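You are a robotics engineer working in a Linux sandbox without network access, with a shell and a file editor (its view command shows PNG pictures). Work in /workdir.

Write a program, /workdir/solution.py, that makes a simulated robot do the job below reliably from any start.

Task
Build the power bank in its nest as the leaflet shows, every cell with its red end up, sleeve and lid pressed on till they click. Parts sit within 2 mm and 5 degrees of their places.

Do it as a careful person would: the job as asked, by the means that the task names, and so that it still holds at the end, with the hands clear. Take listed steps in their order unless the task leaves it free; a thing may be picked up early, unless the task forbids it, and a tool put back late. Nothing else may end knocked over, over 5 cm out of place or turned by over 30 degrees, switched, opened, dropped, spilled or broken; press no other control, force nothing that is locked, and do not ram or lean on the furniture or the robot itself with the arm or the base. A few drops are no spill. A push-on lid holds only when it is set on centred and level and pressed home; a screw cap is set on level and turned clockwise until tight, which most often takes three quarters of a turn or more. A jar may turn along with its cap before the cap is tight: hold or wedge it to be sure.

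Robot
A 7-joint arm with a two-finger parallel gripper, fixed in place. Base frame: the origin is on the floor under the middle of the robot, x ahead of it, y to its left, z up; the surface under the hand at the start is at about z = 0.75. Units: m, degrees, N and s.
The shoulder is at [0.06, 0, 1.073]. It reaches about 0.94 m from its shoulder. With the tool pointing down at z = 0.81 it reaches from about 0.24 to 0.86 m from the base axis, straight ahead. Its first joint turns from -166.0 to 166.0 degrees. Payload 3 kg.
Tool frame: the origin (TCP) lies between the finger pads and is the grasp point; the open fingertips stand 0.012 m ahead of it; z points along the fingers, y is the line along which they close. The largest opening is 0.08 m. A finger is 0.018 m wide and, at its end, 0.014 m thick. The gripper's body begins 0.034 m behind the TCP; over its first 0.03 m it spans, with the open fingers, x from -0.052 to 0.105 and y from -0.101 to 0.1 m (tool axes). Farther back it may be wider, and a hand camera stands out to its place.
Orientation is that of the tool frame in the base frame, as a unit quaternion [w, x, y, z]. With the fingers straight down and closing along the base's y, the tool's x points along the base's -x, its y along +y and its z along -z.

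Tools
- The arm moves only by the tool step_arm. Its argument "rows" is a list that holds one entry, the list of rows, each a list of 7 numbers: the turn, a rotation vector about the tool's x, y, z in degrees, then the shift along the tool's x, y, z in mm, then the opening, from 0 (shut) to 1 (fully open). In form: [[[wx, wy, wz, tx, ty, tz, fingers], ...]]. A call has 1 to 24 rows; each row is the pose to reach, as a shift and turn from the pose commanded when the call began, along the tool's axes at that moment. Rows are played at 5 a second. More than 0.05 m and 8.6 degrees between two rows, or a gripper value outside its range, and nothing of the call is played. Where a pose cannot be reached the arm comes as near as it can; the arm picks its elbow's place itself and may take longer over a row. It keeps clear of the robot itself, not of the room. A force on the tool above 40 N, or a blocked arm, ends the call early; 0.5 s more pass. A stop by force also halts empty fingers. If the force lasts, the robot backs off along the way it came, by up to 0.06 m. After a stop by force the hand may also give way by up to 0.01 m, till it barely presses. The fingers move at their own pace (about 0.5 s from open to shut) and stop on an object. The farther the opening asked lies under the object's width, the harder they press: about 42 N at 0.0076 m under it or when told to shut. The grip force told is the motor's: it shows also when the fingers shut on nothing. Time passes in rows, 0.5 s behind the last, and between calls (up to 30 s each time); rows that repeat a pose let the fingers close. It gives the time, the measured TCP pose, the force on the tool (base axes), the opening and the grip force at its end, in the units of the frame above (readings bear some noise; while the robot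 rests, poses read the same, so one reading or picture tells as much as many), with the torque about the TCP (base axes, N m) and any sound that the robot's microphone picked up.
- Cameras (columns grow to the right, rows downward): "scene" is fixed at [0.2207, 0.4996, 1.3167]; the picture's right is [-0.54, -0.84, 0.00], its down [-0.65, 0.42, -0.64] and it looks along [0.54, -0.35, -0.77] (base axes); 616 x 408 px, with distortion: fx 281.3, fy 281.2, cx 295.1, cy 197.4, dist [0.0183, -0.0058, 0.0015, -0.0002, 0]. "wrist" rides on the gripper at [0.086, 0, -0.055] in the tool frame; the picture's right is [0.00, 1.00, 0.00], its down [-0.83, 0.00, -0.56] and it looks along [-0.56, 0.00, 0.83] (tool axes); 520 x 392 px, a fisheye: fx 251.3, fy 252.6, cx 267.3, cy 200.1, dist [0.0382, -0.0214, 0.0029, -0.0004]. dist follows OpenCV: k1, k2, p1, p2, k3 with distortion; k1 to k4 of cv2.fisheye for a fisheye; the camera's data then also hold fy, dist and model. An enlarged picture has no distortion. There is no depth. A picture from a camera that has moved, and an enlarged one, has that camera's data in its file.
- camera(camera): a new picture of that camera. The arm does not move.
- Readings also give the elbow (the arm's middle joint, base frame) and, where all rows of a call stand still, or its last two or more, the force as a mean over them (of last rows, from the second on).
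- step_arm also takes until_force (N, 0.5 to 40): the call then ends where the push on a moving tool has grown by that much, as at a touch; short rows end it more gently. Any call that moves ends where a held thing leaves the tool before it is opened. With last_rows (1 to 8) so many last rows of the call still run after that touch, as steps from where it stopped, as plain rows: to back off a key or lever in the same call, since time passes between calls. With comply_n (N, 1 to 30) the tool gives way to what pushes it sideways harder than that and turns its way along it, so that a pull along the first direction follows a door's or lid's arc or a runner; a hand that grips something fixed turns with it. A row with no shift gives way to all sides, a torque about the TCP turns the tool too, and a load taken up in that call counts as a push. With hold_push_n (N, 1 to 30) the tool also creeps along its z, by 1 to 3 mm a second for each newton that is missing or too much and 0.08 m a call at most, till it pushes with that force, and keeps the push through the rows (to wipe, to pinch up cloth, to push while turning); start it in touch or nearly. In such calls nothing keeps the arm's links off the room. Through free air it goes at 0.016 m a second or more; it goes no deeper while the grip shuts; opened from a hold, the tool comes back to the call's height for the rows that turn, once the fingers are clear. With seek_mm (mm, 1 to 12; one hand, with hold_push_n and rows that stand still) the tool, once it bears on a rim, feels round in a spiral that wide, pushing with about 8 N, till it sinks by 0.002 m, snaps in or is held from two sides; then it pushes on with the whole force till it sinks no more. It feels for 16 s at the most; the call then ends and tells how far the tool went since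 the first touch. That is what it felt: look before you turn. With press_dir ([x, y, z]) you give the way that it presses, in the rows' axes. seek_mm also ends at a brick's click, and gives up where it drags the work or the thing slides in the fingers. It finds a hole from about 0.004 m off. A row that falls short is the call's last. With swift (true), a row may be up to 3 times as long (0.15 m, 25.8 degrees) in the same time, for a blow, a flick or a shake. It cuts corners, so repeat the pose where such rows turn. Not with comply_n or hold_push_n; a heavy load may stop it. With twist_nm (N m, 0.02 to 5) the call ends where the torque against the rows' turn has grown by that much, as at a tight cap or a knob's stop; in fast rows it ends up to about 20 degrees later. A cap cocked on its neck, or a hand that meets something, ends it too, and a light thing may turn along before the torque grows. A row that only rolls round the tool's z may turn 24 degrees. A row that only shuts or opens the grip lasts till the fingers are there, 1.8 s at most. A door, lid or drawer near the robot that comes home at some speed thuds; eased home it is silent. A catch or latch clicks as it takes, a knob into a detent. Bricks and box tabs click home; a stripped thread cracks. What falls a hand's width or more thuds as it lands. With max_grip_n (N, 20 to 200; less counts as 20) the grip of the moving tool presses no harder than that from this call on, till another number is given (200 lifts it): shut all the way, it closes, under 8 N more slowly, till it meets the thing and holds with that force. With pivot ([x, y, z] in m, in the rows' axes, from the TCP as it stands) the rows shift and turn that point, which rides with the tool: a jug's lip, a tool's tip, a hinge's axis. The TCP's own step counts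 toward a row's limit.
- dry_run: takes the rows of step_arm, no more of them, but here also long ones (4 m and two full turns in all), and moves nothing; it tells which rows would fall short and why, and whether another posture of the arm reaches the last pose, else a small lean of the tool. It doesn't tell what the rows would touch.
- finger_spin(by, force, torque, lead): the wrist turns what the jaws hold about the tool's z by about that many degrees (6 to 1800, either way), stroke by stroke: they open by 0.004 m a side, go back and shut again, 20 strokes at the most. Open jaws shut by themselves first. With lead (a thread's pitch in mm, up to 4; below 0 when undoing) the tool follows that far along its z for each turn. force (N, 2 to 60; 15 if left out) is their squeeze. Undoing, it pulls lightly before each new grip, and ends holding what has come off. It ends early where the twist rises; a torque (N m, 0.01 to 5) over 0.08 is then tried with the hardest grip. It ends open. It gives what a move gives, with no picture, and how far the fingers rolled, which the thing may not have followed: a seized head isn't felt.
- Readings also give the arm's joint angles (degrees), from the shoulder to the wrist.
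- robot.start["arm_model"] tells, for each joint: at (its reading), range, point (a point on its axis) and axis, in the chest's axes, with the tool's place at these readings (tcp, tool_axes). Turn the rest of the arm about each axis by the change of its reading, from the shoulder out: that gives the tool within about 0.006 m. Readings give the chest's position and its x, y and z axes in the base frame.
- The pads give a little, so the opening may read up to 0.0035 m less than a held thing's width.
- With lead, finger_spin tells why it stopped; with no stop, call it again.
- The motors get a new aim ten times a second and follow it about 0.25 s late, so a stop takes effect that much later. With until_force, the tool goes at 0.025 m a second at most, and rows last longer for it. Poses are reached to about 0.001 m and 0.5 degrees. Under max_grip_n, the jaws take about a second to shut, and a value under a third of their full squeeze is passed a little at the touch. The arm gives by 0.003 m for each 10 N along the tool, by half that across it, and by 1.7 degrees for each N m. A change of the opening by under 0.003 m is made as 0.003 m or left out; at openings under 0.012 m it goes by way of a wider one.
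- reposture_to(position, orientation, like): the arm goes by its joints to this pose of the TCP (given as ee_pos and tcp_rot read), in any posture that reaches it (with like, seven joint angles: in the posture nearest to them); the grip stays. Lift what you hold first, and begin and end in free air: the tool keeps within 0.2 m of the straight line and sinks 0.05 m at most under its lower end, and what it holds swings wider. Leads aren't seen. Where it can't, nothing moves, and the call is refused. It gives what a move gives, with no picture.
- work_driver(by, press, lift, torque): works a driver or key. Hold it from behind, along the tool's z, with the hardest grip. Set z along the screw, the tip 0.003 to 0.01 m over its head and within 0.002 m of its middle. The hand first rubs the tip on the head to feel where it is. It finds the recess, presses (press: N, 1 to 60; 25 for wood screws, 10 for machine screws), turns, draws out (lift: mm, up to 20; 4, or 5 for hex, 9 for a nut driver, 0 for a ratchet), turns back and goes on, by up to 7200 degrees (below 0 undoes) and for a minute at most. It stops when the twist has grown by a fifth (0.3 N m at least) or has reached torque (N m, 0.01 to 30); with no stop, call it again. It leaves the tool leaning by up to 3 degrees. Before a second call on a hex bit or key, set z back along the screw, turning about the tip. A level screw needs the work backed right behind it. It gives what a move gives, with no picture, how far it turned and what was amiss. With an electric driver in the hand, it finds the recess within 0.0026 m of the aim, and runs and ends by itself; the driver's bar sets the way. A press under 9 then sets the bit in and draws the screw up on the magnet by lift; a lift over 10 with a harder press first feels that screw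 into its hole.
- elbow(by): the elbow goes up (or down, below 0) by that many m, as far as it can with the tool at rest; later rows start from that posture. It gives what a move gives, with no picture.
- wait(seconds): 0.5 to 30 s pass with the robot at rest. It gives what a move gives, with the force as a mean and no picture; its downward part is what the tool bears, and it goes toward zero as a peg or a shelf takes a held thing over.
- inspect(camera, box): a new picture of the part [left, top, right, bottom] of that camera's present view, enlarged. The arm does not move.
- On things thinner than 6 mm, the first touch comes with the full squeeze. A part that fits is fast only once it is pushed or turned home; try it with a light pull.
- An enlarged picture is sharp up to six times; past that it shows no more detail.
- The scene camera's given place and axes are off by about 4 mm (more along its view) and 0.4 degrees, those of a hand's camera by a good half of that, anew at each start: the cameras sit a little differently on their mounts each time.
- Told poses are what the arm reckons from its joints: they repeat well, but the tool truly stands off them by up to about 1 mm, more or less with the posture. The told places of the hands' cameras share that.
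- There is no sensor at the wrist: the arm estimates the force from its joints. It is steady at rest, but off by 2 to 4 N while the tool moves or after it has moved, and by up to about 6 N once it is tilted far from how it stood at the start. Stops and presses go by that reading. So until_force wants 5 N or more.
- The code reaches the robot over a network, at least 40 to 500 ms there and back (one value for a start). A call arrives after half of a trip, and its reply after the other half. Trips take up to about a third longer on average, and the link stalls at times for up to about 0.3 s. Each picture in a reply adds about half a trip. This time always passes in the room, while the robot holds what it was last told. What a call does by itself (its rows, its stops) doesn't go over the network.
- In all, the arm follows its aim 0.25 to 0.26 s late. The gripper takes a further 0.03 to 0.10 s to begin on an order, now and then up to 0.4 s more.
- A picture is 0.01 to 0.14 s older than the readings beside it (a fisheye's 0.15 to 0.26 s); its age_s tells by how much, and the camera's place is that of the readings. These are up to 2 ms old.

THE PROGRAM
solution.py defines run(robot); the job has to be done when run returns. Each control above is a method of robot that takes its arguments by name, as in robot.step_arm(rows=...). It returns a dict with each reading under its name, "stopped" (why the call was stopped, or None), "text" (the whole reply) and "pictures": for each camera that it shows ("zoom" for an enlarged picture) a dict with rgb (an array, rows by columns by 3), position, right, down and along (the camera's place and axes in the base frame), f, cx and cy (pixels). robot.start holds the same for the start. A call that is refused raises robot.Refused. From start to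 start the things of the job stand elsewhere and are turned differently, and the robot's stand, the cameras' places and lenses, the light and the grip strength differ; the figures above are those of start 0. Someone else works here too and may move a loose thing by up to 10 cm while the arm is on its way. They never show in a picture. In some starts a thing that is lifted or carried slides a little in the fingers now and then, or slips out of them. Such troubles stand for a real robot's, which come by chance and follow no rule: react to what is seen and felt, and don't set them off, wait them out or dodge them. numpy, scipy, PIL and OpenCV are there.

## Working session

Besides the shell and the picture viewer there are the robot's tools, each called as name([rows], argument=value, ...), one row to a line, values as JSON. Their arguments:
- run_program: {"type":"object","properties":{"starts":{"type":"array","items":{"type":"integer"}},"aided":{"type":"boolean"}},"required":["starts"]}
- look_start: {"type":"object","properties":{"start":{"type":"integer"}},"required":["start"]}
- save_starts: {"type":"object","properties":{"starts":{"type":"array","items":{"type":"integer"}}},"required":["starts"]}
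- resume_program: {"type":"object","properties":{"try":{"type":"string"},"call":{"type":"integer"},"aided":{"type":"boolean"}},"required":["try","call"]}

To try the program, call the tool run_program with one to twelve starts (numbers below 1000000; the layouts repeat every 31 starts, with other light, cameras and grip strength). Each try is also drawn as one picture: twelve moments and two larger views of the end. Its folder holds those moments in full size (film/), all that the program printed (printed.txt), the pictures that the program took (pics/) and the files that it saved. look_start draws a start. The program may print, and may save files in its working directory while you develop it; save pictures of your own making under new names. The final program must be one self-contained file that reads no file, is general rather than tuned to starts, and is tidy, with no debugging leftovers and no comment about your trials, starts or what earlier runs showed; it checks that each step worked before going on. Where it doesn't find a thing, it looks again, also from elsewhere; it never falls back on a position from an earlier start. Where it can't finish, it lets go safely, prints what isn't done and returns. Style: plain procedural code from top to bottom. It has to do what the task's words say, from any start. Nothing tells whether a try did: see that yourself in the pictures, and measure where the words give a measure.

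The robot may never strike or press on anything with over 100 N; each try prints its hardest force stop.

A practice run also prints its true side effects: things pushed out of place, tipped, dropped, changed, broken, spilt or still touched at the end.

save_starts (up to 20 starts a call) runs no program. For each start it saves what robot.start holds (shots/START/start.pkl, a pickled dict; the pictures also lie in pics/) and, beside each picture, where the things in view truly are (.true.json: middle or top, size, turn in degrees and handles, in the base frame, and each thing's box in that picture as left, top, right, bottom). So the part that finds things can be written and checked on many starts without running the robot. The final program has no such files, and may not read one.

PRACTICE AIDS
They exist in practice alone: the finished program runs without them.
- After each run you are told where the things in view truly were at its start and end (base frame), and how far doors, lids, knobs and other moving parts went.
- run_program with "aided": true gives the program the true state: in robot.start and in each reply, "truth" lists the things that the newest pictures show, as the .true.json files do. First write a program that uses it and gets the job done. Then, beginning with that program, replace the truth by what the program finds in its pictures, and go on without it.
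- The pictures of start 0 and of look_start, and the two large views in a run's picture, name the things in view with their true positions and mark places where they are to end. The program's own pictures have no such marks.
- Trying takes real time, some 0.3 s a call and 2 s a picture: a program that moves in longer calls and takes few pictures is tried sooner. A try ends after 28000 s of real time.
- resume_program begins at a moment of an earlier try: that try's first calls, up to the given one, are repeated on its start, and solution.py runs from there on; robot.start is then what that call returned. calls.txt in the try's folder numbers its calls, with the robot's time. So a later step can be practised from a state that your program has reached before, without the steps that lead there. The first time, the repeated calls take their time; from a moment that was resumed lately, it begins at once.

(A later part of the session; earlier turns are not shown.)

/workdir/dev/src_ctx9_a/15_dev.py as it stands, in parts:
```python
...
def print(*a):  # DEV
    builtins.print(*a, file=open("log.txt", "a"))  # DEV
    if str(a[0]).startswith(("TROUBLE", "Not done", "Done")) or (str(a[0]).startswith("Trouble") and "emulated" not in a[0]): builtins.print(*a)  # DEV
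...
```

View /workdir/pics/a.png

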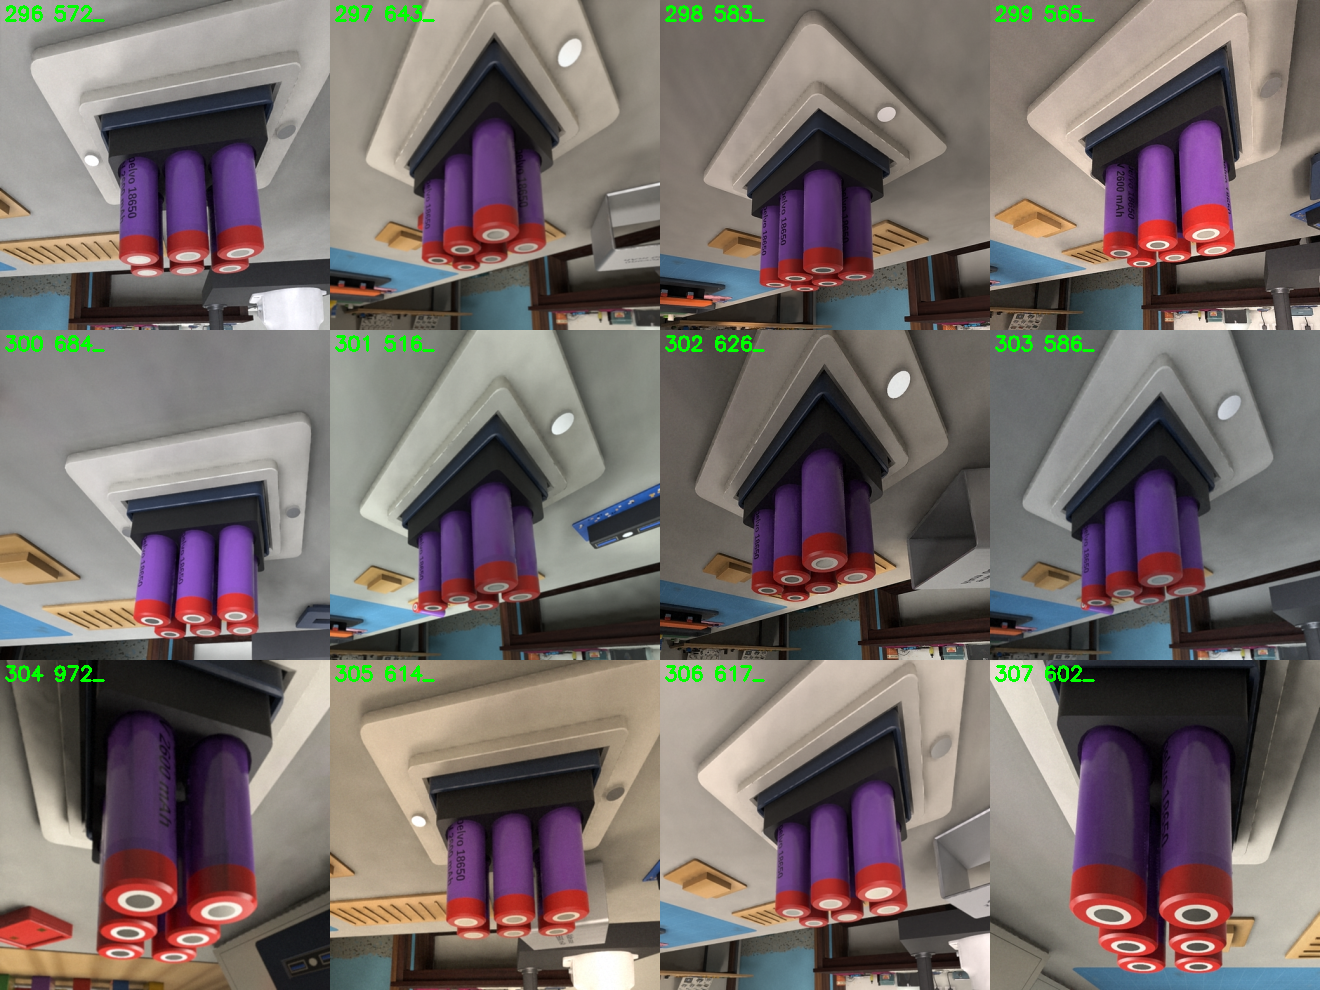

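```bash
cd /workdir; python - <<'E'
import glob,cv2,numpy as np
def pics(R): return sorted([f for f in glob.glob(f'/workdir/runs/{R}/pics/*.png') if 'scene' not in f],key=lambda f:int(f.split('/')[-1].split('_')[0]))
def tile(f,S=220):
    im=cv2.imread(f);s=S/max(im.shape[:2]);im=cv2.resize(im,None,fx=s,fy=s,interpolation=cv2.INTER_AREA)
    t=np.zeros((S,S,3),np.uint8);t[:im.shape[0],:im.shape[1]]=im;cv2.putText(t,f.split('/')[3][-3:]+' '+f.split('/')[-1].split('_')[0],(4,18),0,.55,(0,255,0),2);return t
def mont(T,name,c=6):
    T=T+[np.zeros_like(T[0])]*(-len(T)%c);cv2.imwrite(name,np.vstack([np.hstack(T[i:i+c]) for i in range(0,len(T),c)]))
fs=pics('030_start304')
print(' '.join(f.split('/')[-1].split('_')[0]+('W' if 'wrist' in f else '') for f in fs))
# last zoom before every overview
ends=[a for a,b in zip(fs,fs[1:]) if 'zoom' in a and 'wrist' in b]
mont([tile(f) for f in ends],'/workdir/pics/b.png')
T=[]
for R,n in (('030_start301',516),('030_start303',586)):
    fs=pics(R);ends=[a for a,b in zip(fs,fs[1:]) if 'zoom' in a and 'wrist' in b and int(a.split('/')[-1].split('_')[0])>n]
    T+=[tile(ends[0],400)]
mont(T,'/workdir/pics/a.png',2)
E
```

```text
000W 005W 009W 012W 016 020 024 028 041 045 049 056 060 078 082 095 100 105W 108W 112W 115 119 127 140W 143W 146W 150 153 160 174 187 199W 202W 206W 209 212 216 221 234 238 250 255 260W 263W 266W 271 275 286W 289W 293W 296 299 302 308 323 336 347 351 361 365W 368W 371W 377 386W 389W 392W 396 399 402 407 417 429 443 447 458 468 472W 475W 478W 484 495W 498W 501W 504 507 511 516 532 545 557 562 571 575W 578W 581W 586 596W 599W 602W 605 608 611 617 626 638 651W 654W 657W 660 663 666 671 681W 684W 687W 690 693 696 701 710W 714W 717W 720 723 726 731 743 755 766 770 781 786W 789W 792W 797 806W 809W 812W 815 818 821 827 836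 848 859 863 871 875W 878W 881W 886 899W 902W 905W 908 911 915 920 930 942 956 961 972 976W 979W 982W 987 1000 1004 1015 1019W 1022W 1026W 1031 1034 1044 1048 1055 1058 1062W 1065W 1068W 1072 1084 1097 1109 1121 1134 1138 1148 1152 1169W 1172W 1175W 1180 1191W 1194W 1197W 1200 1203 1206 1211 1227 1231 1238 1241
```

View /workdir/pics/a.png

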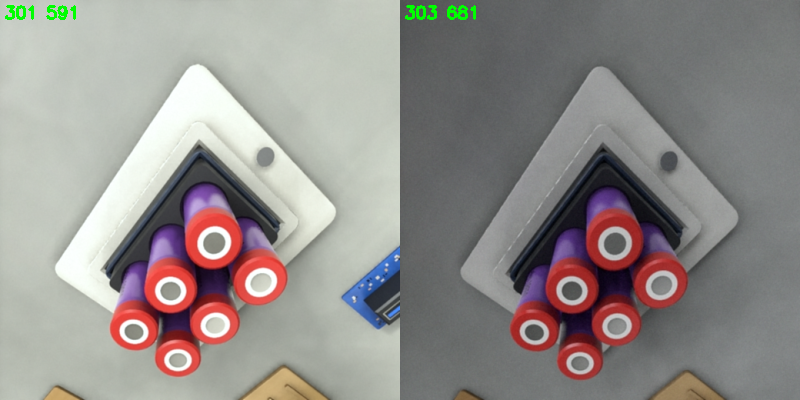

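View /workdir/pics/b.png

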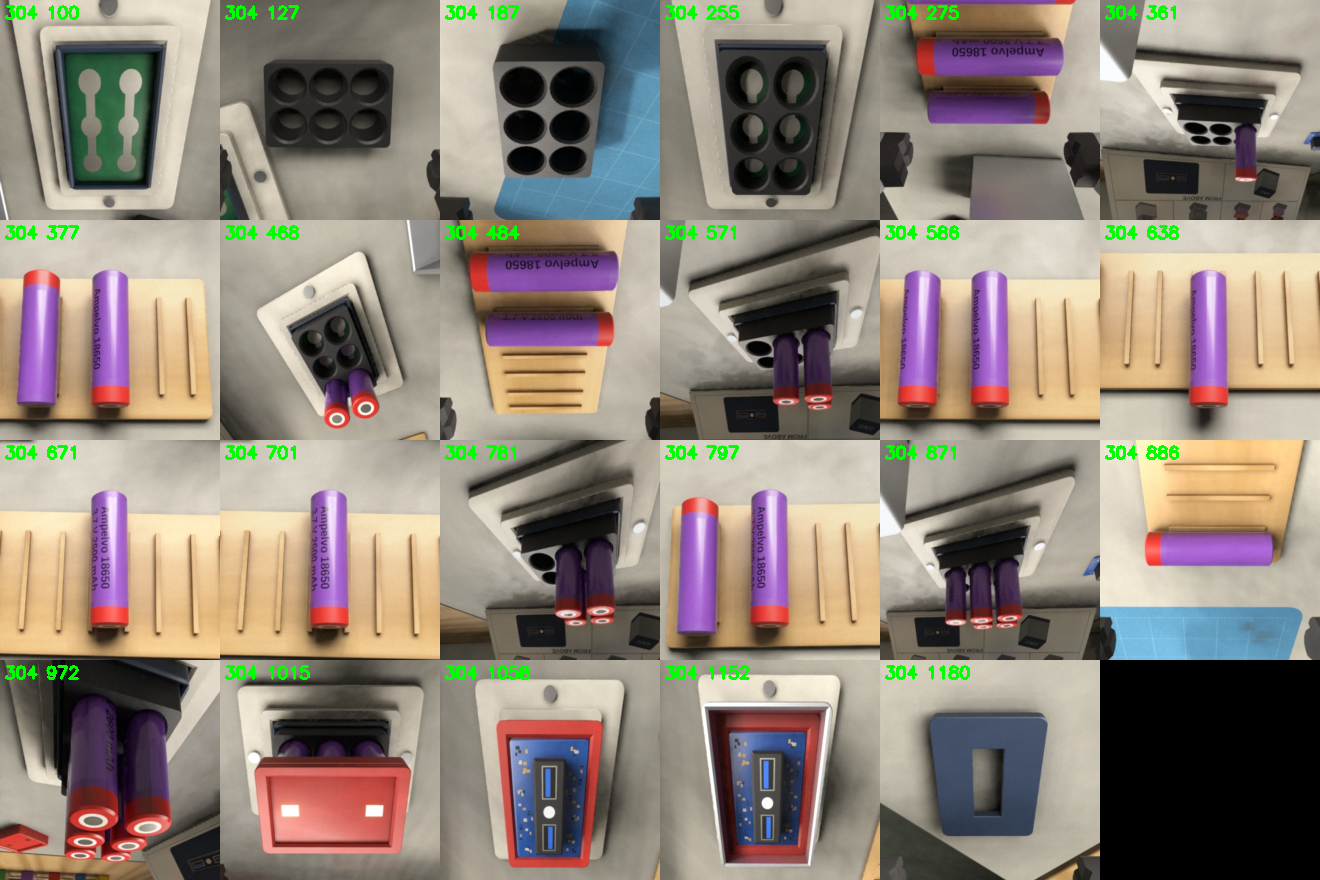

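```bash
cd /workdir; md5sum solution.py runs/028_start272/solution.py runs/029_start284/solution.py runs/030_start307/solution.py; grep -n -E "^(import|from) " solution.py; grep -c -E "DEV|truth|pickle|open\(" solution.py
```

```text
80f4707f1477de411bc838a9fb6e0e0d  solution.py
80f4707f1477de411bc838a9fb6e0e0d  runs/028_start272/solution.py
80f4707f1477de411bc838a9fb6e0e0d  runs/029_start284/solution.py
80f4707f1477de411bc838a9fb6e0e0d  runs/030_start307/solution.py
7:from types import SimpleNamespace
9:import cv2
10:import numpy as np
11:from scipy import ndimage
12:from scipy.optimize import least_squares
13:from scipy.spatial.transform import Rotation
0
```

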